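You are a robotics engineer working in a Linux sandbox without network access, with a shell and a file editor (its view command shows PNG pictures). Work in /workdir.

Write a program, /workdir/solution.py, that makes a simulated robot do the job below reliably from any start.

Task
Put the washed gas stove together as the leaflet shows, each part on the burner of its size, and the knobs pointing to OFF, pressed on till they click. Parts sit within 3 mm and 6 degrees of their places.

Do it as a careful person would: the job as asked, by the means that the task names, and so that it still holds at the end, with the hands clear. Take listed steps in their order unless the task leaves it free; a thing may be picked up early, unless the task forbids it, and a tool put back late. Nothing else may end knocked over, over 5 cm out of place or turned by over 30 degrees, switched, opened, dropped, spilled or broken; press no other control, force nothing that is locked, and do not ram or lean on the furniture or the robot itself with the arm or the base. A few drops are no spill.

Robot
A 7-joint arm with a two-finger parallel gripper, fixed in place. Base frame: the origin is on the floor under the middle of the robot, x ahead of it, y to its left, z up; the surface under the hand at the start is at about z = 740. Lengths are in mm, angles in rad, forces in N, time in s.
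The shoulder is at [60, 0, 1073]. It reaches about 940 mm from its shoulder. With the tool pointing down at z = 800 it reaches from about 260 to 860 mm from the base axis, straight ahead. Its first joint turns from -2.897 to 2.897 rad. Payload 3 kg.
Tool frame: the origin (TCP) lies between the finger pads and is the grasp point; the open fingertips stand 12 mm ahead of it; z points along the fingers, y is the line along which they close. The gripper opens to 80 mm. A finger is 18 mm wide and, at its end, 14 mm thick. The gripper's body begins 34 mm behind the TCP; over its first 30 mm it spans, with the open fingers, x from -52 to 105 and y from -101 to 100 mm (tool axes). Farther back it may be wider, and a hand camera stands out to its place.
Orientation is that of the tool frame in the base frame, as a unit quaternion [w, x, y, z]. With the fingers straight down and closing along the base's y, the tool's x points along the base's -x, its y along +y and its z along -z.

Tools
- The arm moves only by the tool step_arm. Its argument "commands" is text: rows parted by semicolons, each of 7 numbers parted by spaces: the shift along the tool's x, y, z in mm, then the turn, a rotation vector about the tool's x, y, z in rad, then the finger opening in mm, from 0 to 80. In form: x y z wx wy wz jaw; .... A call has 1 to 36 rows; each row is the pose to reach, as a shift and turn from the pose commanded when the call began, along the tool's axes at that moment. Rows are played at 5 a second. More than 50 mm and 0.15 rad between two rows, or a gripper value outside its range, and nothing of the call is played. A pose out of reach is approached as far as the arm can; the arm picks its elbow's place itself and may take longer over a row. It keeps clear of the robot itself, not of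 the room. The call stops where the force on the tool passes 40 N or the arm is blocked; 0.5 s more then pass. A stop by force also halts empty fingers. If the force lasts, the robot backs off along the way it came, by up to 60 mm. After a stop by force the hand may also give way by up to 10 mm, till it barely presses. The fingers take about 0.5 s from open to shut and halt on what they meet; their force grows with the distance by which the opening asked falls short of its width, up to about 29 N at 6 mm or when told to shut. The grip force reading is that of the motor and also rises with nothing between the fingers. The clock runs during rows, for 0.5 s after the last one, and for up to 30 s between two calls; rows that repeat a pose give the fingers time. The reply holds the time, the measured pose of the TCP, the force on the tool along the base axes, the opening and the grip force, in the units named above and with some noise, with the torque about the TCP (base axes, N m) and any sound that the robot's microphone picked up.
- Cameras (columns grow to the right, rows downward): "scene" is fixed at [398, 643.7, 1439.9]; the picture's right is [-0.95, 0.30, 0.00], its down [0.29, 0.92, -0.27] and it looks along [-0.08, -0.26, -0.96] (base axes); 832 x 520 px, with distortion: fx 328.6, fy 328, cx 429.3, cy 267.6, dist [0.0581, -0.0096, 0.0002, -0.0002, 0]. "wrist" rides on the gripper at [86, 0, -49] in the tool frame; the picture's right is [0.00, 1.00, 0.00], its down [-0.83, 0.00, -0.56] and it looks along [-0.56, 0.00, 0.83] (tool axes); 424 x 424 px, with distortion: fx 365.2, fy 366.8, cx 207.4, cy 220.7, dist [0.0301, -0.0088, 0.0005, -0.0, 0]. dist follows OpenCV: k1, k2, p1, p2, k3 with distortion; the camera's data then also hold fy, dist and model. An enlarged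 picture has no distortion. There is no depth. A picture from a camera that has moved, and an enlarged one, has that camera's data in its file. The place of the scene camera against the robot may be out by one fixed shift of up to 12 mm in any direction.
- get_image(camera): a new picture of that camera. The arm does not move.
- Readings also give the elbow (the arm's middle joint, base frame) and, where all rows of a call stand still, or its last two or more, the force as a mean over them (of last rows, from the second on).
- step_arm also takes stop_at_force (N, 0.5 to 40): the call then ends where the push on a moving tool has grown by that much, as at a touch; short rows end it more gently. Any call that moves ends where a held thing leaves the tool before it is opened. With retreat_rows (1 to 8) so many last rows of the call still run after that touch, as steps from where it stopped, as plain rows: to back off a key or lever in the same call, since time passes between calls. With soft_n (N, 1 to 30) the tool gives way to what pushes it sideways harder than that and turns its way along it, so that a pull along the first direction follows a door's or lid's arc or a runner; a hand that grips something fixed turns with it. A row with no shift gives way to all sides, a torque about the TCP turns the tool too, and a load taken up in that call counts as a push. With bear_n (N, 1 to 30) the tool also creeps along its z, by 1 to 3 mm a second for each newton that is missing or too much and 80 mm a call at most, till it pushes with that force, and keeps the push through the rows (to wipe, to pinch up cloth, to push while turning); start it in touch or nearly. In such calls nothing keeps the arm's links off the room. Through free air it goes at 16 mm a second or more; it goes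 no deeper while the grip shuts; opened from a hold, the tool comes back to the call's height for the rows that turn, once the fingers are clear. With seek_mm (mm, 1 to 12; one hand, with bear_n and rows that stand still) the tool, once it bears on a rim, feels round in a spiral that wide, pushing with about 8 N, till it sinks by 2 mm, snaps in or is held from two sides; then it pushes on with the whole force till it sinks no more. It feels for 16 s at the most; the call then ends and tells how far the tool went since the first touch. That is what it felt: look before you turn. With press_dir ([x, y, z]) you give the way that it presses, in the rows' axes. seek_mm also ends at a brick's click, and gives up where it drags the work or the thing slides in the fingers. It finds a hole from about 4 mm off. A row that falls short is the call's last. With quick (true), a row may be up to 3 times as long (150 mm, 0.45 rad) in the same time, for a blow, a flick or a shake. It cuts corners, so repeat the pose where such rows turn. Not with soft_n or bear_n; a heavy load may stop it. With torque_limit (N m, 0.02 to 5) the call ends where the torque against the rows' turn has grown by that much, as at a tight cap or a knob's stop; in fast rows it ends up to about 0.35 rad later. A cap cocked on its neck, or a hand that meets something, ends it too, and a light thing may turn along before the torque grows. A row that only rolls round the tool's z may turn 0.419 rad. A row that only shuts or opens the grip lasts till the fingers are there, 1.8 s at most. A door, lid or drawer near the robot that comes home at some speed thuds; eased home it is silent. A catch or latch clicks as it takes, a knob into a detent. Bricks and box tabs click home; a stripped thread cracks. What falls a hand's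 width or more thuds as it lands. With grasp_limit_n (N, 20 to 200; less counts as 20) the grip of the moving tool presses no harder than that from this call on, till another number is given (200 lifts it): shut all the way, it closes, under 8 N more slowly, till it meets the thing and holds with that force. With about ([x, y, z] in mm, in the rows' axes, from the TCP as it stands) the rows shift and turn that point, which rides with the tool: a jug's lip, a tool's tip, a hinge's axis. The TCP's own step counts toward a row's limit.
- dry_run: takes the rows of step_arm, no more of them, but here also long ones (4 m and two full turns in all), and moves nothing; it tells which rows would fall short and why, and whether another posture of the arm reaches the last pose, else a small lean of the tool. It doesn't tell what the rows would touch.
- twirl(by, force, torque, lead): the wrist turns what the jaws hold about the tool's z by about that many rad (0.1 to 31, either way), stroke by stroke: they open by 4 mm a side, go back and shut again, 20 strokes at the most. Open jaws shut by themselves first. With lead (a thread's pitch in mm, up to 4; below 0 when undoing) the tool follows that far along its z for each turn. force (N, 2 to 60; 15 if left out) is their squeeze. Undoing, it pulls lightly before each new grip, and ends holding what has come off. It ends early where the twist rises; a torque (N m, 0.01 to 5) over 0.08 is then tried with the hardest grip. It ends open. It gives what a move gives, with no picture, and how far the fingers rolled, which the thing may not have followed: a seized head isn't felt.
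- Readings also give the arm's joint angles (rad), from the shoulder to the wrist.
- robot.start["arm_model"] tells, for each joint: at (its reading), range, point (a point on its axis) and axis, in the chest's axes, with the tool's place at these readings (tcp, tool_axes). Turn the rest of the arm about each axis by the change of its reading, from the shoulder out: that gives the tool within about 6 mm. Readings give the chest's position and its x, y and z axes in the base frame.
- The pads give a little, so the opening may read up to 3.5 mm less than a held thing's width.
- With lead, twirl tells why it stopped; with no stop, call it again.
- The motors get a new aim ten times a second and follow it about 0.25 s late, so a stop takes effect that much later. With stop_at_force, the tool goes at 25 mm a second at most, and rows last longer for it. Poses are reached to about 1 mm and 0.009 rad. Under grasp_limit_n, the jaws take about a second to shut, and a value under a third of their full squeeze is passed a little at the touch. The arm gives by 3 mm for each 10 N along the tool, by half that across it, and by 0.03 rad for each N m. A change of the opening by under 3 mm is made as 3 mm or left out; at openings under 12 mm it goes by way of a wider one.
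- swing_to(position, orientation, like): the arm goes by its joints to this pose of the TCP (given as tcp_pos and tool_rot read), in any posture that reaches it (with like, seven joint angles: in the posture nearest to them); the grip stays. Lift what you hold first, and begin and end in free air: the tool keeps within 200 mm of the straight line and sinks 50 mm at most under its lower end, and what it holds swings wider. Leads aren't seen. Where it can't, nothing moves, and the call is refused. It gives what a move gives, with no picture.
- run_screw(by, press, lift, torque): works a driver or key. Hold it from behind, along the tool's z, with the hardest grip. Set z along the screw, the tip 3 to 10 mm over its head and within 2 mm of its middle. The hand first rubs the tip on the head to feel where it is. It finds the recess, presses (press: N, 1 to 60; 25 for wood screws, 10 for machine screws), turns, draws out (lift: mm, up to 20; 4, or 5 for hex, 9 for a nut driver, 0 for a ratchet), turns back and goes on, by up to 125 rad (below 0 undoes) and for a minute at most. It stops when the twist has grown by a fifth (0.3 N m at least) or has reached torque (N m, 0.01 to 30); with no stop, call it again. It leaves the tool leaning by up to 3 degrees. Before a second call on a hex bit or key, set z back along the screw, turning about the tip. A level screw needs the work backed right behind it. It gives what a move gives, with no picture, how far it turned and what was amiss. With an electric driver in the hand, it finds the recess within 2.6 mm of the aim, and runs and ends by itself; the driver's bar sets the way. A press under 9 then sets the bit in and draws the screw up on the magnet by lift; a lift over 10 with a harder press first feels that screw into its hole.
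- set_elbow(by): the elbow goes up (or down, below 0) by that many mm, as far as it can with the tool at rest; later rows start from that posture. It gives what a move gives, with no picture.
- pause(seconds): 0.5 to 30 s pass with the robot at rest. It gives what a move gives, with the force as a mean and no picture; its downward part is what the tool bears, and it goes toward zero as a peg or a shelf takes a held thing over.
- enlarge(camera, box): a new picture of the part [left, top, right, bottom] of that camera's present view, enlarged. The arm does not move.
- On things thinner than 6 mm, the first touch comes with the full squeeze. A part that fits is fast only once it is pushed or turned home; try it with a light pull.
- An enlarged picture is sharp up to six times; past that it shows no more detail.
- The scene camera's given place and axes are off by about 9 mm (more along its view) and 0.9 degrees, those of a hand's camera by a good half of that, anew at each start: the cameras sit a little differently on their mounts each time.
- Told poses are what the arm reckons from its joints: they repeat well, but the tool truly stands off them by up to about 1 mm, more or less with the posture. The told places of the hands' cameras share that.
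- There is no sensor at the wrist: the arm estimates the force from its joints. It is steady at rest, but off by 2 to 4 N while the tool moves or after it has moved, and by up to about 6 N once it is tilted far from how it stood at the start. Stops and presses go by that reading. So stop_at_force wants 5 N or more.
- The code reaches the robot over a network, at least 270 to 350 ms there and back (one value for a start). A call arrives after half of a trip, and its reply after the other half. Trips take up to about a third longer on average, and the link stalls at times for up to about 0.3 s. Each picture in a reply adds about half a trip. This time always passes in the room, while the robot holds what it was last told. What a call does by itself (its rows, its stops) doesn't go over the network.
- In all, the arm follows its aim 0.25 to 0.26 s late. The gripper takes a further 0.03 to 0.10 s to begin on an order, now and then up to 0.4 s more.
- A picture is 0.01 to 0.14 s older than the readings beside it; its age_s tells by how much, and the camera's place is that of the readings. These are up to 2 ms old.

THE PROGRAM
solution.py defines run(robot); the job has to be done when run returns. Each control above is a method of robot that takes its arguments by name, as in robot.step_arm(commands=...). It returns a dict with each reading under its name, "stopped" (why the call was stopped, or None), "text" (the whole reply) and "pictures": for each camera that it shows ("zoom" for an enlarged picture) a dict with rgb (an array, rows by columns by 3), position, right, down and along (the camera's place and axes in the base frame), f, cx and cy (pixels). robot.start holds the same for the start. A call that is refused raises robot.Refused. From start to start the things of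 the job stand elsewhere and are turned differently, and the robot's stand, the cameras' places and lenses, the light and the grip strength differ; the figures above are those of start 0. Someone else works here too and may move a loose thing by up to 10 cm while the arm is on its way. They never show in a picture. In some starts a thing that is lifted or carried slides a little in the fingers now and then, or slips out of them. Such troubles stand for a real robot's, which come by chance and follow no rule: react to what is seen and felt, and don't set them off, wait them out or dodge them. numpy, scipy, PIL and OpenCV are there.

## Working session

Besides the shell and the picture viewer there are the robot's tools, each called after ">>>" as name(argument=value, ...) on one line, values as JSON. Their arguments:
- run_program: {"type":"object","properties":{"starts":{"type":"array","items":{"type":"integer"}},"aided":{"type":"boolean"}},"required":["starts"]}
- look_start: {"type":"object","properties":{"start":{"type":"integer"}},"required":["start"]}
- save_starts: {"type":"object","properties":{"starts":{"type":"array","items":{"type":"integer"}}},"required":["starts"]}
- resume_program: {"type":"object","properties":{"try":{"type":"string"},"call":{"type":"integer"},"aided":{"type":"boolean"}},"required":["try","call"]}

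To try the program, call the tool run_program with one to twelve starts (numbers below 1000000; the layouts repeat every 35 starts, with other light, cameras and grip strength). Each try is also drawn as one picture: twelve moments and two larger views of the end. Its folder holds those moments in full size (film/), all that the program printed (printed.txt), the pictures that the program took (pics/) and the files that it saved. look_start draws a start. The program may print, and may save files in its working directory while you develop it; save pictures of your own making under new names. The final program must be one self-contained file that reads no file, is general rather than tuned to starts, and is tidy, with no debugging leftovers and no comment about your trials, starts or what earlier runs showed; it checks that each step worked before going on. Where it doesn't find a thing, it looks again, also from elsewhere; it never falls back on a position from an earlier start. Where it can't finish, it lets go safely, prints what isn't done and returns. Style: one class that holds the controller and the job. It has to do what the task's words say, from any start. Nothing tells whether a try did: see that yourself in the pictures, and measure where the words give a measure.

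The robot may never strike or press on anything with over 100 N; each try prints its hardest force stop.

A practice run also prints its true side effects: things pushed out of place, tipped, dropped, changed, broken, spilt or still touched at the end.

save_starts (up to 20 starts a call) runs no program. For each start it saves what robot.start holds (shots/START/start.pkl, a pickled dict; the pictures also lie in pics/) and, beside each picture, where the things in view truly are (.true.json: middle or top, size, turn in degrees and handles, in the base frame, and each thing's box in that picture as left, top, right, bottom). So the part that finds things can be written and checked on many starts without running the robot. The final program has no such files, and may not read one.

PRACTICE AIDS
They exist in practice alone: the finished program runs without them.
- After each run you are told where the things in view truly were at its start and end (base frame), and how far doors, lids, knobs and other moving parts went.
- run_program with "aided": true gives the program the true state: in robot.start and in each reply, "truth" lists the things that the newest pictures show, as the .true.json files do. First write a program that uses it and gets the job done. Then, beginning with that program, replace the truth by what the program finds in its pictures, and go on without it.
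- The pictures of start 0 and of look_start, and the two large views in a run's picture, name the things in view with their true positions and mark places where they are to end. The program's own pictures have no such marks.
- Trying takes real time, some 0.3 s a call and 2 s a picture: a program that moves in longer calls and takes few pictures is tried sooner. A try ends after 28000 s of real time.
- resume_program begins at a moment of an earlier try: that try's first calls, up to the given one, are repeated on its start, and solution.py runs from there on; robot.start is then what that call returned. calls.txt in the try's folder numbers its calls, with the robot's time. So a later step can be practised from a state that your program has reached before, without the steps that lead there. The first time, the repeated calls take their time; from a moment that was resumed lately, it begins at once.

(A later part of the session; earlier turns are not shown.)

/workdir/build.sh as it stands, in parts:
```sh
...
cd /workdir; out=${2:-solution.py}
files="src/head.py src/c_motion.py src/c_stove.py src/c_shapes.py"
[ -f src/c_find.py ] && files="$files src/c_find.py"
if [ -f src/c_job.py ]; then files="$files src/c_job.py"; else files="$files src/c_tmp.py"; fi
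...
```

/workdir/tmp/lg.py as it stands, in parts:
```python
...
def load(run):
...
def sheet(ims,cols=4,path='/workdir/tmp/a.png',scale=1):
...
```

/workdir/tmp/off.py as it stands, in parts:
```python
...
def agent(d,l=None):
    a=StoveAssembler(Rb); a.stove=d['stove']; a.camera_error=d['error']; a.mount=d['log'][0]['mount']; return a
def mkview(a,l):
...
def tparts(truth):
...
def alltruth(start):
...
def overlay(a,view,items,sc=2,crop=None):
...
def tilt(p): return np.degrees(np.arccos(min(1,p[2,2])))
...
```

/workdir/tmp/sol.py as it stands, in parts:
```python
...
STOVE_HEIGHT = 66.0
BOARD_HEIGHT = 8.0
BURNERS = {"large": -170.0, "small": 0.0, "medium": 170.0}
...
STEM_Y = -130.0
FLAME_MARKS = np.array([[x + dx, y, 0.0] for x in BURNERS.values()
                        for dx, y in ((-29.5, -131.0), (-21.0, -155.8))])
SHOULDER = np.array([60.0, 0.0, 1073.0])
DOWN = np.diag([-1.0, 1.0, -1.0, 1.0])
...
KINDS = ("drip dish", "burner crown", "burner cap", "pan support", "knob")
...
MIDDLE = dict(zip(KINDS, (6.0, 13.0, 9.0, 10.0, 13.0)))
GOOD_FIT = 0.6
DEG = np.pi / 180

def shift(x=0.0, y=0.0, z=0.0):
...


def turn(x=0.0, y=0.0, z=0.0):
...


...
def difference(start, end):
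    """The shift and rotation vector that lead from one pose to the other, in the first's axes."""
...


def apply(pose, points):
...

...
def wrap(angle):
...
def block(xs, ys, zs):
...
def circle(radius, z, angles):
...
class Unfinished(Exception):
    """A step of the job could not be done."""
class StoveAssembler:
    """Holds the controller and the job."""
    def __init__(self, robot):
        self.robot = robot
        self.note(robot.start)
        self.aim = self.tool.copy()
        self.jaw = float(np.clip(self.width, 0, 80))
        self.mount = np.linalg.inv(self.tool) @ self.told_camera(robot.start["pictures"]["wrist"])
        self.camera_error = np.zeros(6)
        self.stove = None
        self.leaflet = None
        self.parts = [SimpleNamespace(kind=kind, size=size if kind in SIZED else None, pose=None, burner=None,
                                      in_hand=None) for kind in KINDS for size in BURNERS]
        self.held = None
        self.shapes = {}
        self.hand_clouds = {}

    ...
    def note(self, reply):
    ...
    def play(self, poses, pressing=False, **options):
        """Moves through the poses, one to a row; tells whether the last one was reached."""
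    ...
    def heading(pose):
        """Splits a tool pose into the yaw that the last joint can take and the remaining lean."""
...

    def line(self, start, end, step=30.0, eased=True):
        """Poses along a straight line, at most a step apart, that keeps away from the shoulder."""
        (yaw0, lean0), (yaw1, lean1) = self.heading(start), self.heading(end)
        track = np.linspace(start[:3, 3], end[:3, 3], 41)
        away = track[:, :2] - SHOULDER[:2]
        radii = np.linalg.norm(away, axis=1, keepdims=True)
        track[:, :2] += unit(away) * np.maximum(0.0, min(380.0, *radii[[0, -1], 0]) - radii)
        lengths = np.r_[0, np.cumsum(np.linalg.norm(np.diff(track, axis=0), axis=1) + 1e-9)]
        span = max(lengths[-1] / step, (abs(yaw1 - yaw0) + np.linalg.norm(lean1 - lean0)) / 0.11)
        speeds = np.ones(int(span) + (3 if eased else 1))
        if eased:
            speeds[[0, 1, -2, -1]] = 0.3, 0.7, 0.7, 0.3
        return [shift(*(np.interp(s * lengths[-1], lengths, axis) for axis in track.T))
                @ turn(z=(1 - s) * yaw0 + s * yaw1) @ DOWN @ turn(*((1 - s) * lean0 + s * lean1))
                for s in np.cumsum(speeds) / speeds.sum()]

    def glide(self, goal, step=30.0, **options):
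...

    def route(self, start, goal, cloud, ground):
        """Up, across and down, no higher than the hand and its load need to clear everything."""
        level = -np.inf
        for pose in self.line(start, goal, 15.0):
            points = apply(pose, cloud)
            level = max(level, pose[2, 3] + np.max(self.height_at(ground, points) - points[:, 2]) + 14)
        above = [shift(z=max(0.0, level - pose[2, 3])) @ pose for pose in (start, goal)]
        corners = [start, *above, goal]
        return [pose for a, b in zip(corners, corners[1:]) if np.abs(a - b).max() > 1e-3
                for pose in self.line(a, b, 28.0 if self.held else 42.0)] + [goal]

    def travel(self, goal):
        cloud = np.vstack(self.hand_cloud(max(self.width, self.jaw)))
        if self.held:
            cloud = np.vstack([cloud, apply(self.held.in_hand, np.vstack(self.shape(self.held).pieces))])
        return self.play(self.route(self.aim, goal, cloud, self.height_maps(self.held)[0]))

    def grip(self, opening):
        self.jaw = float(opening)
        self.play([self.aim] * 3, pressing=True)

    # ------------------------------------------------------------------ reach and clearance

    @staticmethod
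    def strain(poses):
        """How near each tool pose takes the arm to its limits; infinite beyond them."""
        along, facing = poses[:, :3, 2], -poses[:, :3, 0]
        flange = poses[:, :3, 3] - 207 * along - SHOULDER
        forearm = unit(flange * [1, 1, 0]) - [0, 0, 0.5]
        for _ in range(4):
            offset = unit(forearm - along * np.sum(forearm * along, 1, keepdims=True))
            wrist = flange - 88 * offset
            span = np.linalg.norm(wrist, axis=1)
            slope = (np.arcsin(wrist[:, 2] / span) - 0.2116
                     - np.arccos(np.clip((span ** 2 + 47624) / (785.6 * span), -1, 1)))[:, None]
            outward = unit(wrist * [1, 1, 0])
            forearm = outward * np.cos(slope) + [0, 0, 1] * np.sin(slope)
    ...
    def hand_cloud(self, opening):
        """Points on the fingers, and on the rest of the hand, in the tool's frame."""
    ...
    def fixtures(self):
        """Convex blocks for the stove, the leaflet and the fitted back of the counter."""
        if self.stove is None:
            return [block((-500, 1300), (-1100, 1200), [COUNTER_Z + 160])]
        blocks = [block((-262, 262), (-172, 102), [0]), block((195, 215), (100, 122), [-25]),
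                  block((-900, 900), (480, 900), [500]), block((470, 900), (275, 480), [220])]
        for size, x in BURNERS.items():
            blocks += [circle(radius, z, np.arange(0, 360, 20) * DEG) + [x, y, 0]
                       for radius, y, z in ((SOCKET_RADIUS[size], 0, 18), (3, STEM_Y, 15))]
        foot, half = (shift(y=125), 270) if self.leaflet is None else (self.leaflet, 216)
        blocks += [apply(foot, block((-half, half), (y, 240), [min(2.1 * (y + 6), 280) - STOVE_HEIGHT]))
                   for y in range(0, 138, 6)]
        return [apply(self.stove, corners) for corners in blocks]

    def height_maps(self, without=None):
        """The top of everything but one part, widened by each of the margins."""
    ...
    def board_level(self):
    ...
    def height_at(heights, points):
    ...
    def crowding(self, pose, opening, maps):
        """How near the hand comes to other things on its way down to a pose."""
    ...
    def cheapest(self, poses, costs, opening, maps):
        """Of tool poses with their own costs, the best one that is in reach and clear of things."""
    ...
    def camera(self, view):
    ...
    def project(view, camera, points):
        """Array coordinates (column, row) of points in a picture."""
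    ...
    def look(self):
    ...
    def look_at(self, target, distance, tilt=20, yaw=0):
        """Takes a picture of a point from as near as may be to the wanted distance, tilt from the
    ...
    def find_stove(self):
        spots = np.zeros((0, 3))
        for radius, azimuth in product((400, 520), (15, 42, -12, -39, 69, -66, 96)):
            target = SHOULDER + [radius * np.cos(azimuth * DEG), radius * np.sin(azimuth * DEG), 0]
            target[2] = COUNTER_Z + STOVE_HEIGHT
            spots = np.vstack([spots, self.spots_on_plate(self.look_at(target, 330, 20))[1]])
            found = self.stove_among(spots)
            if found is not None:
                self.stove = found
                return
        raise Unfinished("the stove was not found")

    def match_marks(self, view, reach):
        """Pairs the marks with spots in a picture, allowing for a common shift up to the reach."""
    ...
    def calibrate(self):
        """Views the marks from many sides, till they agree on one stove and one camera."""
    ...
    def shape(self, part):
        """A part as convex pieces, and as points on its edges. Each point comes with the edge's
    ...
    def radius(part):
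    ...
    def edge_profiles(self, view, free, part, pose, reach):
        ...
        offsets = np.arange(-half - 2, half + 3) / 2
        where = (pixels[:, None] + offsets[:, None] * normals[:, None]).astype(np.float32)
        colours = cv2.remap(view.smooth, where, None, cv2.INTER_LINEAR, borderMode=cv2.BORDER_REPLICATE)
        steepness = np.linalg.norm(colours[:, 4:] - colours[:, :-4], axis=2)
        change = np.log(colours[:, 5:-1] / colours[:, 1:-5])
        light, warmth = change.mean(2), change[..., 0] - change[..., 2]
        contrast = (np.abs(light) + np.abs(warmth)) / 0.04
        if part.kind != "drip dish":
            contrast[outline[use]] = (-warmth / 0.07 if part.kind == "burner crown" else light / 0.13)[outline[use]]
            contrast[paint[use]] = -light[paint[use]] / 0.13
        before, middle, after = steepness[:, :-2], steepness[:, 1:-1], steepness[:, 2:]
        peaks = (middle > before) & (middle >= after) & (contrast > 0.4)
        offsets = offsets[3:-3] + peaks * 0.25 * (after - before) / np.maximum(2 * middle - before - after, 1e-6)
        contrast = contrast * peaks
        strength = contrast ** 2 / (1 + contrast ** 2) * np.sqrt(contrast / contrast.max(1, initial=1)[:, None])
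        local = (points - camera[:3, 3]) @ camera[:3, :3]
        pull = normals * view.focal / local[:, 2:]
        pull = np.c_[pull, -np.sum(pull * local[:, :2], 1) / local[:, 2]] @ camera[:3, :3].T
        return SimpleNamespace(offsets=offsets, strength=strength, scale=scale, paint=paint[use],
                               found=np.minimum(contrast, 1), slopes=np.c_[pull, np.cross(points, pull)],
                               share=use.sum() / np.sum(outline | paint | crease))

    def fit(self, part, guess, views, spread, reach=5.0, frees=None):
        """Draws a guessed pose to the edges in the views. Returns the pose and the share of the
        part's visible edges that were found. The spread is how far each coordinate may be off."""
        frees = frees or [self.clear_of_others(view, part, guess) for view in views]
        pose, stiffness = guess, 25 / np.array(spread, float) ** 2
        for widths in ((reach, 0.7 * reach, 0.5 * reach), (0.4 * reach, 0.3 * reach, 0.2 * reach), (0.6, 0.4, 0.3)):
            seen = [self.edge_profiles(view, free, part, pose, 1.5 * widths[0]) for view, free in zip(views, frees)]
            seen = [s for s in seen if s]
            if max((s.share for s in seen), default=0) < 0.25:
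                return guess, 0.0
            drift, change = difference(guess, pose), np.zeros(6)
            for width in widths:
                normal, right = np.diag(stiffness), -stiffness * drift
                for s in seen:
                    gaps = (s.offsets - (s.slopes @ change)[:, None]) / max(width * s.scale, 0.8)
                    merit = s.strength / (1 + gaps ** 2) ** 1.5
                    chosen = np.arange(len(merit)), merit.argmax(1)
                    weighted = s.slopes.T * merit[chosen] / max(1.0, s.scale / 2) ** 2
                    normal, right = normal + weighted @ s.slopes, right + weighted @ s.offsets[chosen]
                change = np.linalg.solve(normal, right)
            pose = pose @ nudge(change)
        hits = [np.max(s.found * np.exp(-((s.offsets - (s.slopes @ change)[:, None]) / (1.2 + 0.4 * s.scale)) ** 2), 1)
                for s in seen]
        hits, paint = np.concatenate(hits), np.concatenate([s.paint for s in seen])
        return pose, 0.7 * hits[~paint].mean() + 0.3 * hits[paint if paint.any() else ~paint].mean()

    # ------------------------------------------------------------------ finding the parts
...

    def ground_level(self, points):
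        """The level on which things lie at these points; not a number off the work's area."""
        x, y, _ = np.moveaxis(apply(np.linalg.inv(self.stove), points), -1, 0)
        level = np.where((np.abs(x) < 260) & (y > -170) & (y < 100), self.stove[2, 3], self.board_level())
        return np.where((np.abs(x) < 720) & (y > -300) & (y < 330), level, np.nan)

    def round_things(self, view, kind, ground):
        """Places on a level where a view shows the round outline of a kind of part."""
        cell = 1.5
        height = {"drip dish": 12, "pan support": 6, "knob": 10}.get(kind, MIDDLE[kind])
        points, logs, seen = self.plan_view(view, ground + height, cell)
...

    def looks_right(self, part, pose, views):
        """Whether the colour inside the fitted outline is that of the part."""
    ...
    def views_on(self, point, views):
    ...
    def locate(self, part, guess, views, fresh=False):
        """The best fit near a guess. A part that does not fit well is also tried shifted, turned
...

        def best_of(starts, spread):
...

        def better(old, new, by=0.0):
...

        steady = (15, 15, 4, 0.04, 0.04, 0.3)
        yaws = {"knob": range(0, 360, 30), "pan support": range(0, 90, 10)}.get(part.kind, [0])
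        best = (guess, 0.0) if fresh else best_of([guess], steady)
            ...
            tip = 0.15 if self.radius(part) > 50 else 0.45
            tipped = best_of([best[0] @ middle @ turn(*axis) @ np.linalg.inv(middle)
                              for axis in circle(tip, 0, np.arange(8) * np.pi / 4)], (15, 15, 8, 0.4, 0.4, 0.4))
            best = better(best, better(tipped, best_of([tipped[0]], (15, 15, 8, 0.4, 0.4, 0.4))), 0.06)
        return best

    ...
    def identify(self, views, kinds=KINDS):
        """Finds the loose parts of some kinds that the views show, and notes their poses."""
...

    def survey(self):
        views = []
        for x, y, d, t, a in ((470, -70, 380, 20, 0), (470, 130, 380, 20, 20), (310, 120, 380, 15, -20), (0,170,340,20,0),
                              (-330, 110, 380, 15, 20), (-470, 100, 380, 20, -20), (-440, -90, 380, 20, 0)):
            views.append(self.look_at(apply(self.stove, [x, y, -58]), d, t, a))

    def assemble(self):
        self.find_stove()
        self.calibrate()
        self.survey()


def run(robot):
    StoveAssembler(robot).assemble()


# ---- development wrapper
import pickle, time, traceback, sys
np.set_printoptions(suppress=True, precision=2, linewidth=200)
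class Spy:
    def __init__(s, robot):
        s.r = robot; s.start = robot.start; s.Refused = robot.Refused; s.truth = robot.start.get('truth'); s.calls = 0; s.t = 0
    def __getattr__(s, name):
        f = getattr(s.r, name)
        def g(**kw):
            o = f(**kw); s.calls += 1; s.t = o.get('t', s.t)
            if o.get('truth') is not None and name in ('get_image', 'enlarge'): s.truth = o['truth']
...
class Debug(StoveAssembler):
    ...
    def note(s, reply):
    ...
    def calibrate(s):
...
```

```bash
cd /workdir/tmp; cat > t4.py <<'E'
from off import *
ims=[]
for run,kind,size,k in (('012_start13','burner crown','small',0),('012_start13','burner crown','medium',0),('013_start27','burner crown','small',0),('013_start33','knob',None,1),('013_start33','knob',None,2),('013_start26','burner cap','small',0)):
    d=load(run); a=agent(d); V=[mkview(a,l) for l in d['log'][-7:]]
    P=tparts(alltruth(int(run.split('start')[1]))); p=[q for q in P if (q.kind,q.size)==(kind,size)][k]
    f,q=a.locate(p,shift(*p.pose[:2,3],a.board_level()),V,True); print(run,kind,q,tilt(f))
    n=0
    for v in a.views_on(p.pose[:3,3],V):
        u=a.project(v,a.camera(v),apply(p.pose,[0,0,12]))
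        if (u<0).any() or (u>424).any() or n>=2: continue
        for items in ([],[(p,f)]):
            im=cv2.copyMakeBorder(overlay(a,v,items,3),150,150,150,150,0); x,y=(u*3).astype(int); ims.append(im[y+10:y+290,x+10:x+290]); 
        n+=1
    while len(ims)%4: ims.append(ims[0]*0)
sheet(ims,8,scale=0.8)
E
python t4.py
```

```text
012_start13 burner crown 0.8375607136930622 10.510218615973576
012_start13 burner crown 0.8053497182105813 13.476593896850845
013_start27 burner crown 0.8719079985396397 10.089402835370302
013_start33 knob 0.898649014600023 20.901240135121164
013_start33 knob 0.6620529451303299 0.2034987033759798
013_start26 burner cap 0.6905156608713245 0.12103595182860748
```

View /workdir/tmp/a.png

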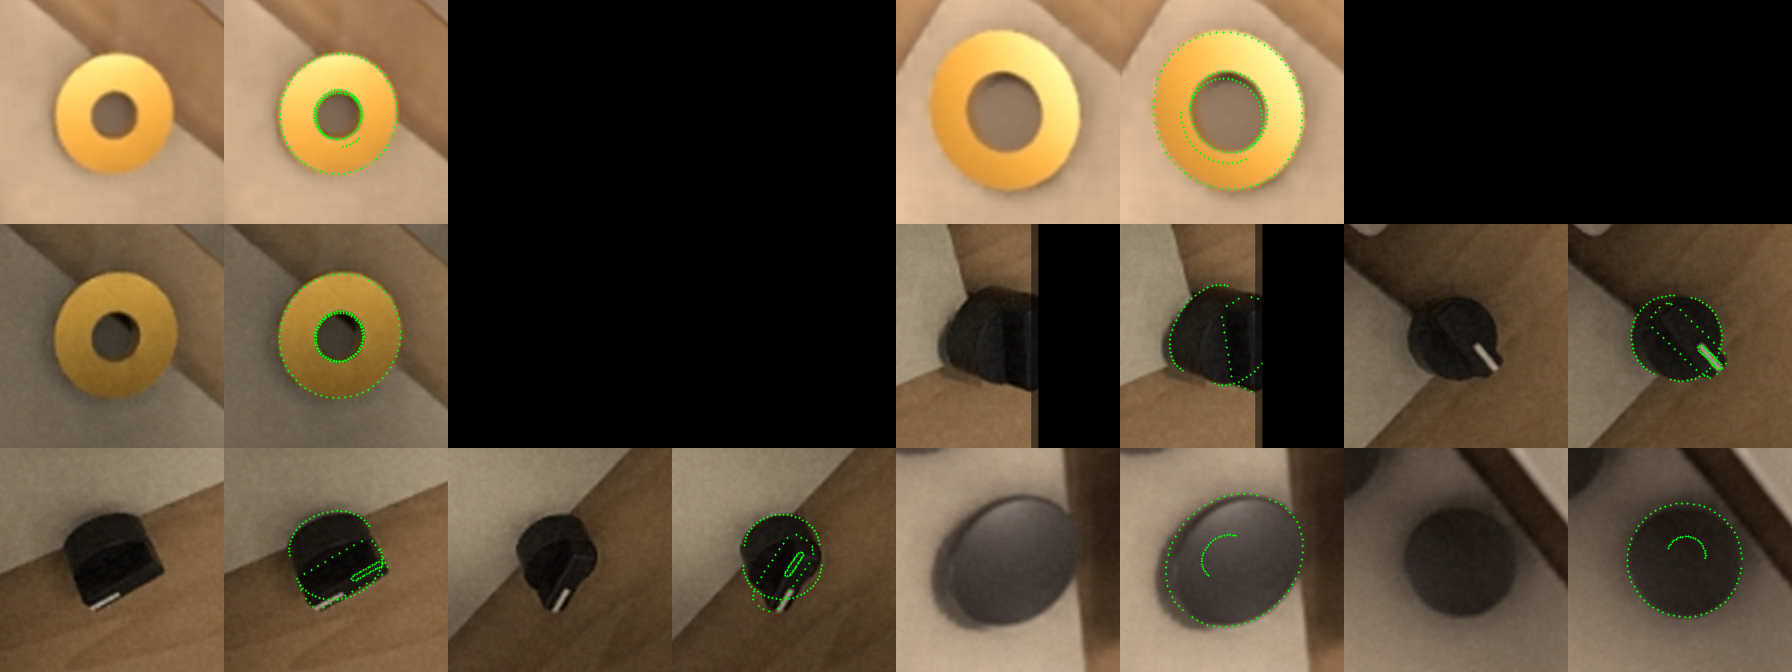

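```bash
cd /workdir && python - <<'E'
s=open('src/c_shapes.py').read()
s=s.replace('''            contrast[outline[use]] = (-warmth / 0.07 if part.kind == "burner crown" else light / 0.13)[outline[use]]
''','''            brass = np.maximum(-warmth / 0.07, np.abs(light) / 0.2)
            contrast[outline[use]] = (brass if part.kind == "burner crown" else light / 0.13)[outline[use]]
''')
s=s.replace('''        return SimpleNamespace(offsets=offsets, strength=strength, scale=scale, paint=paint[use],
''','''        telling = np.hypot(*points[:, :2].T) < 40 if part.kind == "drip dish" else paint[use]
        return SimpleNamespace(offsets=offsets, strength=strength, scale=scale, telling=telling,
''')
s=s.replace('''        hits, paint = np.concatenate(hits), np.concatenate([s.paint for s in seen])
        return pose, 0.7 * hits[~paint].mean() + 0.3 * hits[paint if paint.any() else ~paint].mean()
''','''        # The hole of a dish tells its size and the line on a knob its direction, so these count more.
        hits, telling = np.concatenate(hits), np.concatenate([s.telling for s in seen])
        if 5 < telling.sum() < len(telling):
            return pose, 0.65 * hits[~telling].mean() + 0.35 * hits[telling].mean()
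        return pose, hits.mean()
''')
open('src/c_shapes.py','w').write(s)

s=open('src/c_find.py').read()
s=s.replace('''            tipped = best_of([best[0] @ middle @ turn(*axis) @ np.linalg.inv(middle)
                              for axis in circle(tip, 0, np.arange(8) * np.pi / 4)], (15, 15, 8, 0.4, 0.4, 0.4))
            best = better(best, better(tipped, best_of([tipped[0]], (15, 15, 8, 0.4, 0.4, 0.4))), 0.06)
''','''            tipped = best_of([best[0] @ middle @ turn(*axis) @ turn(z=yaw * DEG) @ np.linalg.inv(middle)
                              for axis in circle(tip, 0, np.arange(6) * np.pi / 3)
                              for yaw in (range(0, 360, 45) if part.kind == "knob" else [0])], loose)
            best = better(best, better(tipped, best_of([tipped[0]], loose)), 0.06)
''')
s=s.replace('''        steady = (15, 15, 4, 0.04, 0.04, 0.3)
''','''        steady, loose = (15, 15, 4, 0.04, 0.04, 0.3), (15, 15, 8, 0.4, 0.4, 0.4)
''')
a=s.index('    def ground_level(');b=s.index('    def round_things(')
s=s[:a]+'''    def ground_level(self, point):
        """The level on which things lie at a point; None off the area of the work."""
        x, y, _ = apply(np.linalg.inv(self.stove), point)
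        across, behind, _ = apply(np.linalg.inv(self.leaflet), point)
        if abs(x) > 720 or not -300 < y < 330 or (abs(across) < 220 and behind > 0):
            return None
        return self.stove[2, 3] if abs(x) < 260 and -170 < y < 100 else self.board_level()

    def find_leaflet(self, views):
        """Finds the foot of the leaflet, where the paper meets the warmer wood of the counter."""
        def step(feet, xs):
            points = np.array([[apply(foot, block(xs, [y], [0])) for y in (-4, 4)] for foot in feet])
            steps = []
            for view in views:
                pixels = np.rint(self.project(view, self.camera(view), points)).astype(int)
                column, row = np.moveaxis(pixels.clip(0, len(view.free) - 1), -1, 0)
                warmth = np.log(view.smooth[..., 0] / view.smooth[..., 2])[row, column]
                steps.append(np.ma.array(warmth[:, 0] - warmth[:, 1], mask=~view.free[row, column].all(1)))
            return np.ma.array(steps).mean(0)

        feet = [self.stove @ shift(0, y, -STOVE_HEIGHT) @ turn(z=angle * DEG)
                for y in range(130, 330, 3) for angle in range(-24, 25)]
        contrasts = step(feet, np.arange(-140, 141, 10)).filled(0).mean(1)
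        if contrasts.max() > 0.12:
            foot, xs = feet[contrasts.argmax()], np.arange(-400, 401, 4)
            paper = (step([foot], xs)[0] - contrasts.max() / 2).filled(0)
            self.leaflet = foot @ shift(x=xs[np.convolve(paper, np.ones(105), "same").argmax()])
            self.leaflet_half_width = 216

'''+s[b:]
s+='''    def survey(self):
        """Looks over both boards and the counter behind the stove."""
        views = [self.look_at(apply(self.stove, [x, y, BOARD_HEIGHT - STOVE_HEIGHT]), 380, 20, yaw)
                 for x, y, yaw in ((400, -130, 30), (500, -40, 0), (470, 130, 20), (290, 130, -20), (0, 170, 0),
                                   (-300, 120, 20), (-470, 100, -20), (-480, -60, 0), (-370, -130, -30))]
        self.find_leaflet(views[3:6])
        self.identify(views)

    def look_for(self, part, near):
        """Searches for a part, first round a point and then all over the work's area."""
        part.pose = None
        local = apply(np.linalg.inv(self.stove), near)
        spots = sorted(product((-520, -350, -170, 0, 170, 350, 520), (-120, 110)),
                       key=lambda spot: np.linalg.norm(spot - local[:2]))
        stations = [(*local[:2], 330, 22, 0), (*local[:2], 300, 30, 80), (*local[:2], 230, 30, -50)]
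        stations += [(*spot, distance, tilt, yaw) for distance, tilt, yaw in ((340, 20, 0), (280, 34, 70))
                     for spot in spots]
        for x, y, distance, tilt, yaw in stations:
            target = apply(self.stove, [x, y, 0])
            target[2] = self.ground_level(target) or self.board_level()
            self.identify([self.look_at(target, distance, tilt, yaw)], [part.kind])
            if part.pose is not None:
                return
        raise Unfinished(f"the {self.name(part)} was not found")

'''
open('src/c_find.py','w').write(s)

s=open('src/c_motion.py').read()
s=s.replace('''        self.leaflet = None
''','''        self.leaflet = None
        self.leaflet_half_width = 270
''')
s=s.replace('''        foot, half = (shift(y=125), 270) if self.leaflet is None else (self.leaflet, 216)
        blocks += [apply(foot, block((-half, half), (y, 240), [min(2.1 * (y + 6), 280) - STOVE_HEIGHT]))
                   for y in range(0, 138, 6)]
        return [apply(self.stove, corners) for corners in blocks]
''','''        sides = -self.leaflet_half_width, self.leaflet_half_width
        return ([apply(self.stove, corners) for corners in blocks]
                + [apply(self.leaflet, block(sides, (y, 240), [min(2.1 * (y + 6), 280)])) for y in range(0, 138, 6)])
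''')
a=s.index('    def route(');b=s.index('    def grip(')
s=s[:a]+'''    def route(self, start, goal, cloud, ground):
        """Up, across and down, no higher than the hand and its load need to clear everything.
        Where the direct way strains the arm, the hand stands upright on the way."""
        middle = self.line(start, goal, np.inf)[1]
        upright = shift(*middle[:3, 3]) @ turn(z=self.heading(middle)[0]) @ DOWN
        routes = []
        for stops in ([start, goal], [start, upright, goal]):
            level = -np.inf
            for pose in [start] + [p for a, b in zip(stops, stops[1:]) for p in self.line(a, b, 15.0)]:
                points = apply(pose, cloud)
                level = max(level, pose[2, 3] + np.max(self.height_at(ground, points) - points[:, 2]) + 14)
            corners = [start, *(shift(z=max(0.0, level - pose[2, 3])) @ pose for pose in stops), goal]
            poses = [pose for a, b in zip(corners, corners[1:]) if np.abs(a - b).max() > 1e-3
                     for pose in self.line(a, b, 28.0 if self.held else 42.0)] + [goal]
            routes.append((np.isinf(self.strain(np.array(poses))).sum(), poses))
            if not routes[-1][0]:
                break
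        return min(routes, key=lambda route: route[0])

    def travel(self, goal):
        """Goes to a pose over everything in the way; tells whether it got there with its load."""
        cloud = np.vstack(self.hand_cloud(max(self.width, self.jaw)))
        if self.held:
            cloud = np.vstack([cloud, apply(self.held.in_hand, self.shape(self.held).corners)])
        ground = self.height_maps(self.held)[0]
        for _ in range(3):
            self.play(self.route(self.aim, goal, cloud, ground)[1])
            if self.reply["elbow"][2] < SHOULDER[2] + 20:
                self.note(self.robot.set_elbow(by=150))
            if self.reply["stopped"]:
                return False
            if np.all(np.abs(difference(self.tool, goal)) < np.repeat([3, 0.04], 3)):
                return True
        return False

'''+s[b:]
open('src/c_motion.py','w').write(s)

s=open('src/c_stove.py').read()
s=s.replace('''                self.stove = found
                return
''','''                self.stove = found
                if self.leaflet is None:
                    self.leaflet = found @ shift(0, 125, -STOVE_HEIGHT)
                return
''')
open('src/c_stove.py','w').write(s)
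s=open('src/head.py').read()
s=s.replace('[[x + dx, y, 0.0] for','[[x + dx, y, 0.5] for')
s=s.replace('GOOD_FIT = 0.6\n','''SEAT_LEVEL = dict(zip(KINDS, (0.0, 10.0, 24.0, 0.0, 3.0)))
ENGAGEMENT = dict(zip(KINDS, (18.0, 8.0, 6.0, 12.0, 12.0)))
GOOD_FIT = 0.6
STAND_OFF = 70.0
''')
open('src/head.py','w').write(s)
E
cat > src/c_job.py <<'E'
    # ------------------------------------------------------------------ choosing grips

    def grips(self, part, for_pressing):
        """Ways to hold a part: the tool's pose in the part's frame, the opening, the width that
        the fingers should then read, and a cost."""
        across, around = 2 * self.radius(part), range(0, 360, 15)
        pitches = (0, -10, 10, -20, 20, -28, 28, -36, 36)
        # Each hold: yaws, the pinched point, the roll, the level of the fingertips, the width, a cost.
        if part.kind == "drip dish":
            holds = [(around, (0, -61 * side, 8.5), -9 * side, 4.6, 0, 0) for side in (-1, 1)]
        elif part.kind == "burner crown":
            holds = [(around, (0, 0, 14), 0, 4, across, 0), (around, (0, 0, 14), 0, 10, across, 2)]
        elif part.kind == "burner cap":
            holds = [(around, (0, 0, 9), 0, 4, across, 0), (around, (0, 0, 9), 0, 7, across, 3)]
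        elif part.kind == "pan support":
            holds = [(range(45, 360, 90), (43 * side, 0, 49), 0, 40, 6, 0.3 * (side > 0)) for side in (-1, 1)]
        else:
            holds = [((90, 270), (0, 0, 21), 0, 15.6, 11, 0)]
            if for_pressing:
                pitches = 0, -6, 6
            else:
                holds += [(around, (0, 0, 9), 0, 3, across, 1), (around, (0, 0, 12), 0, 9.5, across, 3)]
        grips = []
        for (yaws, pinch, roll, tips, width, cost), pitch in product(holds, pitches):
            sin, cos = np.sin(pitch * DEG), np.cos(pitch * DEG)
            x = 10 * np.clip(sin, -0.5, 0.5)
            z = 12 - (pinch[2] - tips - abs(10 - abs(x)) * abs(sin)) / cos
            hold = shift(*pinch) @ DOWN @ turn(x=roll * DEG) @ turn(y=-pitch * DEG) @ shift(-x, 0, -z)
            grips += [SimpleNamespace(pose=turn(z=yaw * DEG) @ hold, opening=min(width + 14, 80), width=width,
                                      cost=cost + (pitch / 20) ** 2) for yaw in yaws]
        return grips

    def plan(self, part, goals, for_pressing=False):
        """The best grip with which the part can be taken and also be put at one of the goals."""
        maps, grips = self.height_maps(part), self.grips(part, for_pressing)
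        picks = np.array([part.pose @ grip.pose for grip in grips])
        costs = (np.array([grip.cost for grip in grips]) + self.strain(picks)
                 + 0.5 * self.strain(picks @ shift(z=-STAND_OFF))
                 + (picks[:, 2, 1] / 0.25) ** 2 + (1 - picks[:, 2, 2] ** 2) * 3)
        best = SimpleNamespace(cost=np.inf)
        for i in np.argsort(costs):
            if costs[i] >= best.cost - 0.5:
                break
            cost = costs[i] + max(self.crowding(pose, grips[i].opening, maps)
                                  for pose in (picks[i], picks[i] @ shift(z=-STAND_OFF)))
            if cost < best.cost:
                goal, further = self.choose_goal(picks[i], grips[i].pose, grips[i].opening, goals, maps)
                if cost + further < best.cost:
                    best = SimpleNamespace(grip=grips[i], goal=goal, cost=cost + further)
        return best if np.isfinite(best.cost) else None

    def choose_goal(self, start, grip, opening, goals, maps):
        """Of the poses at which a part may end, the one best reached from a tool pose."""
        def raised(pose):
            return shift(z=max(0.0, self.stove[2, 3] + 70 - pose[2, 3])) @ pose

        tools = np.array(goals) @ grip
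        costs = 0.5 * self.strain(tools @ shift(z=-STAND_OFF))
        for i in np.flatnonzero(np.isfinite(costs)):
            way = np.array(self.line(raised(start), raised(tools[i]), 120.0, eased=False, swing=0.4))
            costs[i] += 6 * np.isinf(self.strain(way)).mean() + 0.06 * len(way)
        best, cost = self.cheapest(tools, costs, opening, maps)
        return None if best is None else goals[best], cost

    def seat(self, part, burner):
        return self.stove @ shift(BURNERS[burner], STEM_Y * (part.kind == "knob"), SEAT_LEVEL[part.kind])

    def seats(self, part, burner):
        step = {"pan support": 90, "knob": 360}.get(part.kind, 15)
        return [self.seat(part, burner) @ turn(z=yaw * DEG) for yaw in range(0, 360, step)]

    @staticmethod
    def misplacement(part, pose, goal):
        """How far a pose is from a goal: aside and above in mm, tipped and turned in degrees."""
        local = np.linalg.inv(goal) @ pose
        yaw = np.arctan2(local[1, 0] - local[0, 1], local[0, 0] + local[1, 1])
        turned = {"pan support": wrap(4 * yaw) / 4, "knob": yaw}.get(part.kind, 0.0)
        return np.hypot(*local[:2, 3]), local[2, 3], np.arccos(min(local[2, 2], 1)) / DEG, abs(turned) / DEG

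    # ------------------------------------------------------------------ taking and putting

    def take(self, part, goals, for_pressing=False):
        """Looks at the part from close by, grips it and lifts it. Returns the plan if it is held."""
        for _ in range(5):
            plan = self.plan(part, goals, for_pressing)
            if plan is None:
                return None
            self.jaw = plan.grip.opening
            self.travel(part.pose @ plan.grip.pose @ shift(z=-STAND_OFF))
            view, believed = self.look(), part.pose
            pose, quality = self.locate(part, believed, [view])
            if quality < GOOD_FIT or not self.looks_right(part, pose, [view]):
                self.look_for(part, believed[:3, 3])
                continue
            part.pose = pose
            target = pose @ plan.grip.pose
            if (np.all(np.abs(difference(self.tool @ shift(z=STAND_OFF), target)) < np.repeat([8, 0.12], 3))
                    and np.isfinite(self.crowding(target, self.jaw, self.height_maps(part)))):
                break
        else:
            return None
        if not (self.glide(target @ shift(z=-26), 12) and self.creep(target, 1.0, 8)):
            self.glide(self.aim @ shift(z=-STAND_OFF), 12)
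            return None
        self.grip(0)
        self.play([self.aim] * 2, pressing=True)
        if abs(self.width - plan.grip.width) > 5:
            self.let_go(plan.grip.opening)
            return None
        self.held, part.in_hand, part.burner = part, np.linalg.inv(self.tool) @ pose, None
        self.glide(shift(z=12) @ self.aim, 3)
        self.glide(shift(z=25) @ self.aim, 8)
        return plan if self.check_load(plan) else None

    def creep(self, goal, step, force):
        """A slow move that ends at a touch; it goes on if nothing is felt once the arm is at rest."""
        for _ in range(3):
            if self.glide(goal, step, stop_at_force=force):
                return True
            if "changed by" not in str(self.reply["stopped"]):
                break
            force = 1.0 + force
        return False

    def let_go(self, opening):
        self.held = None
        self.grip(opening)
        self.glide(self.aim @ shift(z=-20), 4)
        self.glide(self.aim @ shift(z=20 - STAND_OFF), 20)

    def check_load(self, plan):
        """Measures how the part sits in the fingers. If it is gone, it is searched for."""
        part = self.held
        if abs(self.width - plan.grip.width) < 5:
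            view, guess = self.look(), self.tool @ part.in_hand
            spread = (4, 4, 4, 0.1, 0.1, 0.05) if part.kind != "knob" else (3, 3, 3, 0.02, 0.02, 0.02)
            pinch = self.tool @ shift(z=6)
            pose, quality = self.fit(part, guess, [view], spread, 3.5, [view.free])
            if quality < 0.7:
                slides = [shift(x, 0, z) @ turn(y=angle) for x in (-4, 0, 4) for z in (0, 4) for angle in (0, -0.15, 0.15)]
                slides += [turn(x=angle) for angle in (-0.12, 0.12)]
                other = max((self.fit(part, pinch @ slide @ np.linalg.inv(pinch) @ guess, [view], spread, 3.5,
                                      [view.free]) for slide in slides), key=lambda fit: fit[1])
                if other[1] > quality + 0.05:
                    pose, quality = other
            if quality > 0.42:
                part.in_hand, part.pose = np.linalg.inv(self.tool) @ pose, pose
                return True
            if plan.grip.width > 0:
                return True
        self.let_go(plan.grip.opening)
        self.look_for(part, self.tool[:3, 3])
        return False

    def tool_for(self, part, goal):
        """The tool pose that brings the held part to a goal; a round part may end turned."""
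        return goal @ np.linalg.inv(part.in_hand)

    def put(self, part, plan, engagement):
        """Carries the held part to the plan's goal and lowers it there till it is borne."""
        goal = plan.goal
        for offset in (np.zeros(3), *circle(1.6, 0, np.arange(0, 360, 90) * DEG),
                       *circle(3.0, 0, np.arange(30, 360, 60) * DEG)):
            hover = shift(z=engagement + 16) @ self.tool_for(part, goal)
            if np.linalg.norm((hover - self.tool)[:2, 3]) < 8:
                self.glide(hover, 6)
            elif not self.travel(hover):
                if not self.check_load(plan):
                    return False
                continue
            if not self.check_load(plan):
                return False
            target = shift(*offset) @ self.tool_for(part, goal)
            self.glide(shift(z=engagement + 5) @ target, 4)
            self.glide(shift(z=engagement + 3) @ target, 2)
            self.glide(shift(z=-3) @ target, 0.8, stop_at_force=6)
            if self.tool[2, 3] - target[2, 3] < 0.5 * max(engagement, 8):
                return True
        return True

    def press(self):
        """Pushes the held knob down its stem, a little at a time, till it clicks."""
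        clicked, start = False, self.aim
        for _ in range(11):
            pushed = self.glide(shift(z=-1.5) @ self.aim, 0.55, pressing=True)
            clicked = self.heard_click()
            if clicked or not pushed:
                break
        self.glide(shift(z=self.tool[2, 3] - start[2, 3] + 0.5) @ start, 2, pressing=True)
        return clicked

    def heard_click(self):
        return any(sound in line for line in self.reply["text"].splitlines() if "heard" in line
                   for sound in ("snap", "click"))

    def is_seated(self, part, burner, views):
        """Measures a part on its seat; one that is not in place counts as loose again."""
        seat = self.seat(part, burner)
        pose, quality = self.locate(part, part.pose, views)
        aside, above, tipped, turned = self.misplacement(part, pose, seat)
        if quality > 0.45 and aside < 2.6 and abs(above) < 3 and tipped < 4.5 and turned < 4.5:
            part.pose, part.burner = min(self.seats(part, burner), key=lambda s: np.abs(s - pose).max()), burner
            return True
        part.pose, part.burner = pose, None
        return False

    def set_aside(self, part):
        """Stands a part on a free, level spot from which it can be taken well."""
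        heights = self.height_maps(part)[0]
        spots = [self.stove @ shift(x, y, z) for x, y, z in ((-85, -120, 0), (85, -120, 0), (228, -120, 0))]
        spots = [spot for spot in spots if self.height_at(heights, apply(spot, circle(12, 0, np.arange(8)))).max()
                 < spot[2, 3] + 1]
        plan = self.take(part, [spot @ turn(z=yaw * DEG) for spot in spots for yaw in range(-75, 76, 15)])
        if plan and self.put(part, plan, 0):
            part.pose = plan.goal
            self.let_go(plan.grip.opening)

    def install(self, part, burner):
        knob = part.kind == "knob"
        for _ in range(6):
            if part.pose is None:
                self.look_for(part, self.stove[:3, 3])
            if knob and not self.can_be_pressed(part, burner):
                self.set_aside(part)
                continue
            plan = self.take(part, self.seats(part, burner), knob)
            if not (plan and self.put(part, plan, ENGAGEMENT[part.kind])):
                continue
            clicked = not knob or self.heard_click() or self.press()
            part.pose = plan.goal
            self.let_go(plan.grip.opening)
            if self.is_seated(part, burner, [self.look()]) and clicked:
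                return
            part.burner = None
        raise Unfinished(f"the {self.name(part)} could not be seated on the {burner} burner")

    def can_be_pressed(self, part, burner):
        plan = self.plan(part, self.seats(part, burner), True)
        return plan is not None and plan.cost < 7

    # ------------------------------------------------------------------ the job

    @staticmethod
    def name(part):
        return f"{part.size} {part.kind}" if part.size else part.kind

    def assemble(self):
        self.find_stove()
        self.calibrate()
        self.survey()
        for kind in KINDS:
            for burner in BURNERS:
                loose = [part for part in self.parts if part.kind == kind and not part.burner
                         and part.size in (None, burner)]
                self.install(min(loose, key=lambda part: part.pose is None), burner)


def run(robot):
    StoveAssembler(robot).assemble()
E
python - <<'E'
s=open('/workdir/src/c_motion.py').read()
s=s.replace('def line(self, start, end, step=30.0, eased=True):','def line(self, start, end, step=30.0, eased=True, swing=0.11):').replace('np.linalg.norm(lean1 - lean0)) / 0.11)','np.linalg.norm(lean1 - lean0)) / swing)')
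s=s.replace('middle = self.line(start, goal, np.inf)[1]','middle = self.line(start, goal, np.inf, swing=np.inf)[1]')
open('/workdir/src/c_motion.py','w').write(s)
E
./build.sh debug tmp/sol.py; cd tmp
sed -i "s/a.mount=d\['log'\]\[0\]\['mount'\]; return a/a.mount=d['log'][0]['mount']; a.leaflet=a.stove@shift(0,125,-66); return a/" off.py
cat > t5.py <<'E'
from off import *
def setup(st):
    T=alltruth(st); a=StoveAssembler(Rb); s=[t for t in T if t['name']=='gas stove'][0]
    a.stove=shift(*s['centre'][:2],806.5)@turn(z=s['yaw']*DEG)@shift(y=26); a.leaflet=a.stove@shift(0,190,-66); a.leaflet_half_width=216
    P=tparts(T)
    for p in a.parts:
        q=[q for q in P if (q.kind,q.size)==(p.kind,p.size)][0]; P=[r for r in P if r is not q]; p.pose=q.pose.copy(); p.pose[2,3]=740.5 if q.t['foot_top_z'][0]<742 and q.tilt==0 else 748.5; p.tilt=q.tilt
    return a
def desc(a,p,plan):
    if plan is None: return 'NONE'
    T=p.pose@plan.grip.pose; G=plan.goal@plan.grip.pose; az=lambda T:np.arctan2(T[1,3],T[0,3]-60)
    return f'c{plan.cost:.1f} lean {np.degrees(np.arccos(-T[2,2])):.0f} w{plan.grip.width:.0f} yaw {np.degrees(a.heading(T)[0]-az(T)):.0f}->{np.degrees(a.heading(G)[0]-az(G)):.0f}'
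if __name__=='__main__':
  for st in eval(sys.argv[1]):
    a=setup(st); t0=time.time(); out=[]
    for kind in KINDS:
        for b in BURNERS:
            p=[p for p in a.parts if p.kind==kind and not p.burner and p.size in (None,b)][0]
            plan=a.plan(p,a.seats(p,b),kind=='knob')
            if plan is None or plan.cost>5:
                s=f'{kind[-5:]} {b[0]} {desc(a,p,plan)}'
                if kind=='knob':
                    plan=a.plan(p,[a.stove@shift(x,-120,0)@turn(z=y*DEG) for x in (-85,85,228) for y in range(-75,76,15)]); s+=' relay '+desc(a,p,plan)
                out.append(s)
            p.pose=a.seat(p,b); p.burner=b
    print(st,f'{time.time()-t0:.0f}s',' | '.join(out),flush=True)
E
export OMP_NUM_THREADS=1; (timeout 550 python t5.py "range(0,35,2)" > /tmp/o1 2>&1 & timeout 550 python t5.py "range(1,35,2)" > /tmp/o2 2>&1; wait); cat /tmp/o1 /tmp/o2 | sort -n
```

```text
      ~~~~~~~~~~~~~~~~~~~~~~~~~~~~~~~~~~~~~~~~~~~~~~~~~~^^^
    a=setup(st); t0=time.time(); out=[]
    q=[q for q in P if (q.kind,q.size)==(p.kind,p.size)][0]; P=[r for r in P if r is not q]; p.pose=q.pose.copy(); p.pose[2,3]=740.5 if q.t['foot_top_z'][0]<742 and q.tilt==0 else 748.5; p.tilt=q.tilt
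  File "/workdir/tmp/t5.py", line 15, in <module>
  File "/workdir/tmp/t5.py", line 7, in setup
0 8s knob l c12.3 lean 6 w11 yaw -28->-24 relay c1.6 lean 10 w36 yaw 62->70
IndexError: list index out of range
Traceback (most recent call last):
1 8s knob l NONE relay c1.6 lean 10 w36 yaw 77->71 | knob m NONE relay c1.9 lean 20 w11 yaw 12->115
2 7s crown m c6.5 lean 20 w54 yaw 109->81 | knob l c12.4 lean 6 w11 yaw -26->-21 relay c1.7 lean 10 w36 yaw 64->79 | knob m c5.6 lean 6 w11 yaw -27->28 relay c1.2 lean 10 w11 yaw -27->109
3 8s crown m c7.9 lean 20 w54 yaw 110->83 | knob l c5.4 lean 6 w11 yaw -26->-20 relay c1.5 lean 10 w36 yaw 5->-7 | knob s NONE relay c3.3 lean 20 w36 yaw 148->-7
4 9s crown m c6.3 lean 20 w54 yaw 107->81 | knob l c12.4 lean 6 w11 yaw -27->-21 relay c2.3 lean 10 w36 yaw 63->79 | knob s NONE relay c1.8 lean 10 w36 yaw 43->94 | knob m NONE relay c5.9 lean 28 w11 yaw -21->109
5 7s knob s NONE relay c2.2 lean 10 w36 yaw 180->79
6 6s crown m c8.3 lean 20 w54 yaw 114->86 | knob s NONE relay NONE
7 8s crown m c8.5 lean 20 w54 yaw 107->89 | knob l c7.8 lean 0 w11 yaw 48->162 relay c0.8 lean 10 w11 yaw 48->-62 | knob s NONE relay c1.8 lean 10 w36 yaw 166->13 | knob m c6.7 lean 0 w11 yaw 154->38 relay c1.1 lean 10 w11 yaw 154->118
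8 7s crown m c7.9 lean 20 w54 yaw 109->82 | r cap s c5.1 lean 20 w46 yaw -27->-41 | knob l c5.4 lean 6 w11 yaw -26->-21 relay c1.6 lean 10 w36 yaw 49->18 | knob s NONE relay c1.8 lean 20 w11 yaw 125->80
9 8s knob l NONE relay c2.8 lean 10 w36 yaw 67->4 | knob s c5.8 lean 6 w11 yaw -86->-14 relay c1.5 lean 10 w36 yaw 124->174
10 10s crown m c8.7 lean 20 w54 yaw 49->106 | knob s NONE relay c5.4 lean 28 w36 yaw 149->9 | knob m NONE relay c18.1 lean 10 w36 yaw 86->57
11 8s crown m c6.5 lean 20 w54 yaw 109->81 | knob s NONE relay c5.1 lean 28 w11 yaw 22->96 | knob m c6.9 lean 6 w11 yaw 56->28 relay c1.7 lean 20 w11 yaw 56->94
12 9s knob l c12.6 lean 0 w11 yaw -66->-24 relay c2.5 lean 0 w36 yaw 159->175 | knob s NONE relay c3.2 lean 20 w36 yaw -1->85
13 6s crown m c9.9 lean 28 w54 yaw 61->68 | knob l c12.8 lean 6 w11 yaw -15->-0 relay c1.8 lean 10 w36 yaw 75->97 | knob s NONE relay c7.3 lean 28 w36 yaw 178->-83
14 9s knob l c12.4 lean 6 w11 yaw -37->-39 relay c2.1 lean 10 w36 yaw 53->2 | knob s NONE relay c1.8 lean 10 w36 yaw 150->-5
15 9s knob s c5.4 lean 0 w11 yaw 20->-15 relay c1.6 lean 10 w36 yaw -70->-5 | knob m NONE relay c4.6 lean 20 w36 yaw 43->100
16 6s 
17 7s crown m c6.5 lean 20 w54 yaw 109->81 | knob l c12.4 lean 6 w11 yaw -26->-21 relay c1.7 lean 10 w36 yaw 64->79 | knob s NONE relay c2.4 lean 20 w11 yaw 57->94
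18 5s knob l NONE relay c1.6 lean 10 w36 yaw 89->84 | knob s NONE relay c19.9 lean 36 w11 yaw 22->114 | knob m NONE relay c2.1 lean 20 w11 yaw 25->83
19 7s knob m NONE relay NONE
20 8s crown m c6.5 lean 20 w54 yaw 109->81 | knob s NONE relay c7.2 lean 20 w36 yaw 3->64
21 8s crown m c8.7 lean 20 w54 yaw 49->106 | knob s NONE relay c5.5 lean 28 w36 yaw 161->9 | knob m NONE relay c2.0 lean 10 w36 yaw 41->87
23 10s crown m c6.5 lean 20 w54 yaw 109->81 | knob l c12.4 lean 6 w11 yaw -26->-21 relay c1.7 lean 10 w36 yaw 64->79 | knob m c5.5 lean 6 w11 yaw -95->28 relay c1.6 lean 10 w36 yaw 100->171
25 9s crown m c5.8 lean 20 w54 yaw 109->111 | knob l c12.3 lean 6 w11 yaw -26->-19 relay c1.7 lean 10 w36 yaw 64->77 | knob s NONE relay c6.7 lean 28 w36 yaw 173->-8
27 12s crown m c7.6 lean 20 w54 yaw 118->114 | knob l c12.3 lean 6 w11 yaw -20->-12 relay c1.6 lean 10 w36 yaw 70->80 | knob s NONE relay c9.6 lean 28 w36 yaw 179->-1 | knob m NONE relay c1.9 lean 20 w11 yaw 30->80
29 14s knob l c12.4 lean 6 w11 yaw -37->-39 relay c2.1 lean 10 w36 yaw 53->2 | knob m NONE relay c1.7 lean 10 w36 yaw 79->175
31 9s crown m c5.1 lean 20 w54 yaw 103->76 | knob l c12.4 lean 6 w11 yaw -31->-29 relay c1.9 lean 10 w36 yaw 59->73 | knob m NONE relay c0.9 lean 10 w11 yaw -11->103
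33 6s knob m NONE relay c5.7 lean 28 w11 yaw -36->118
```

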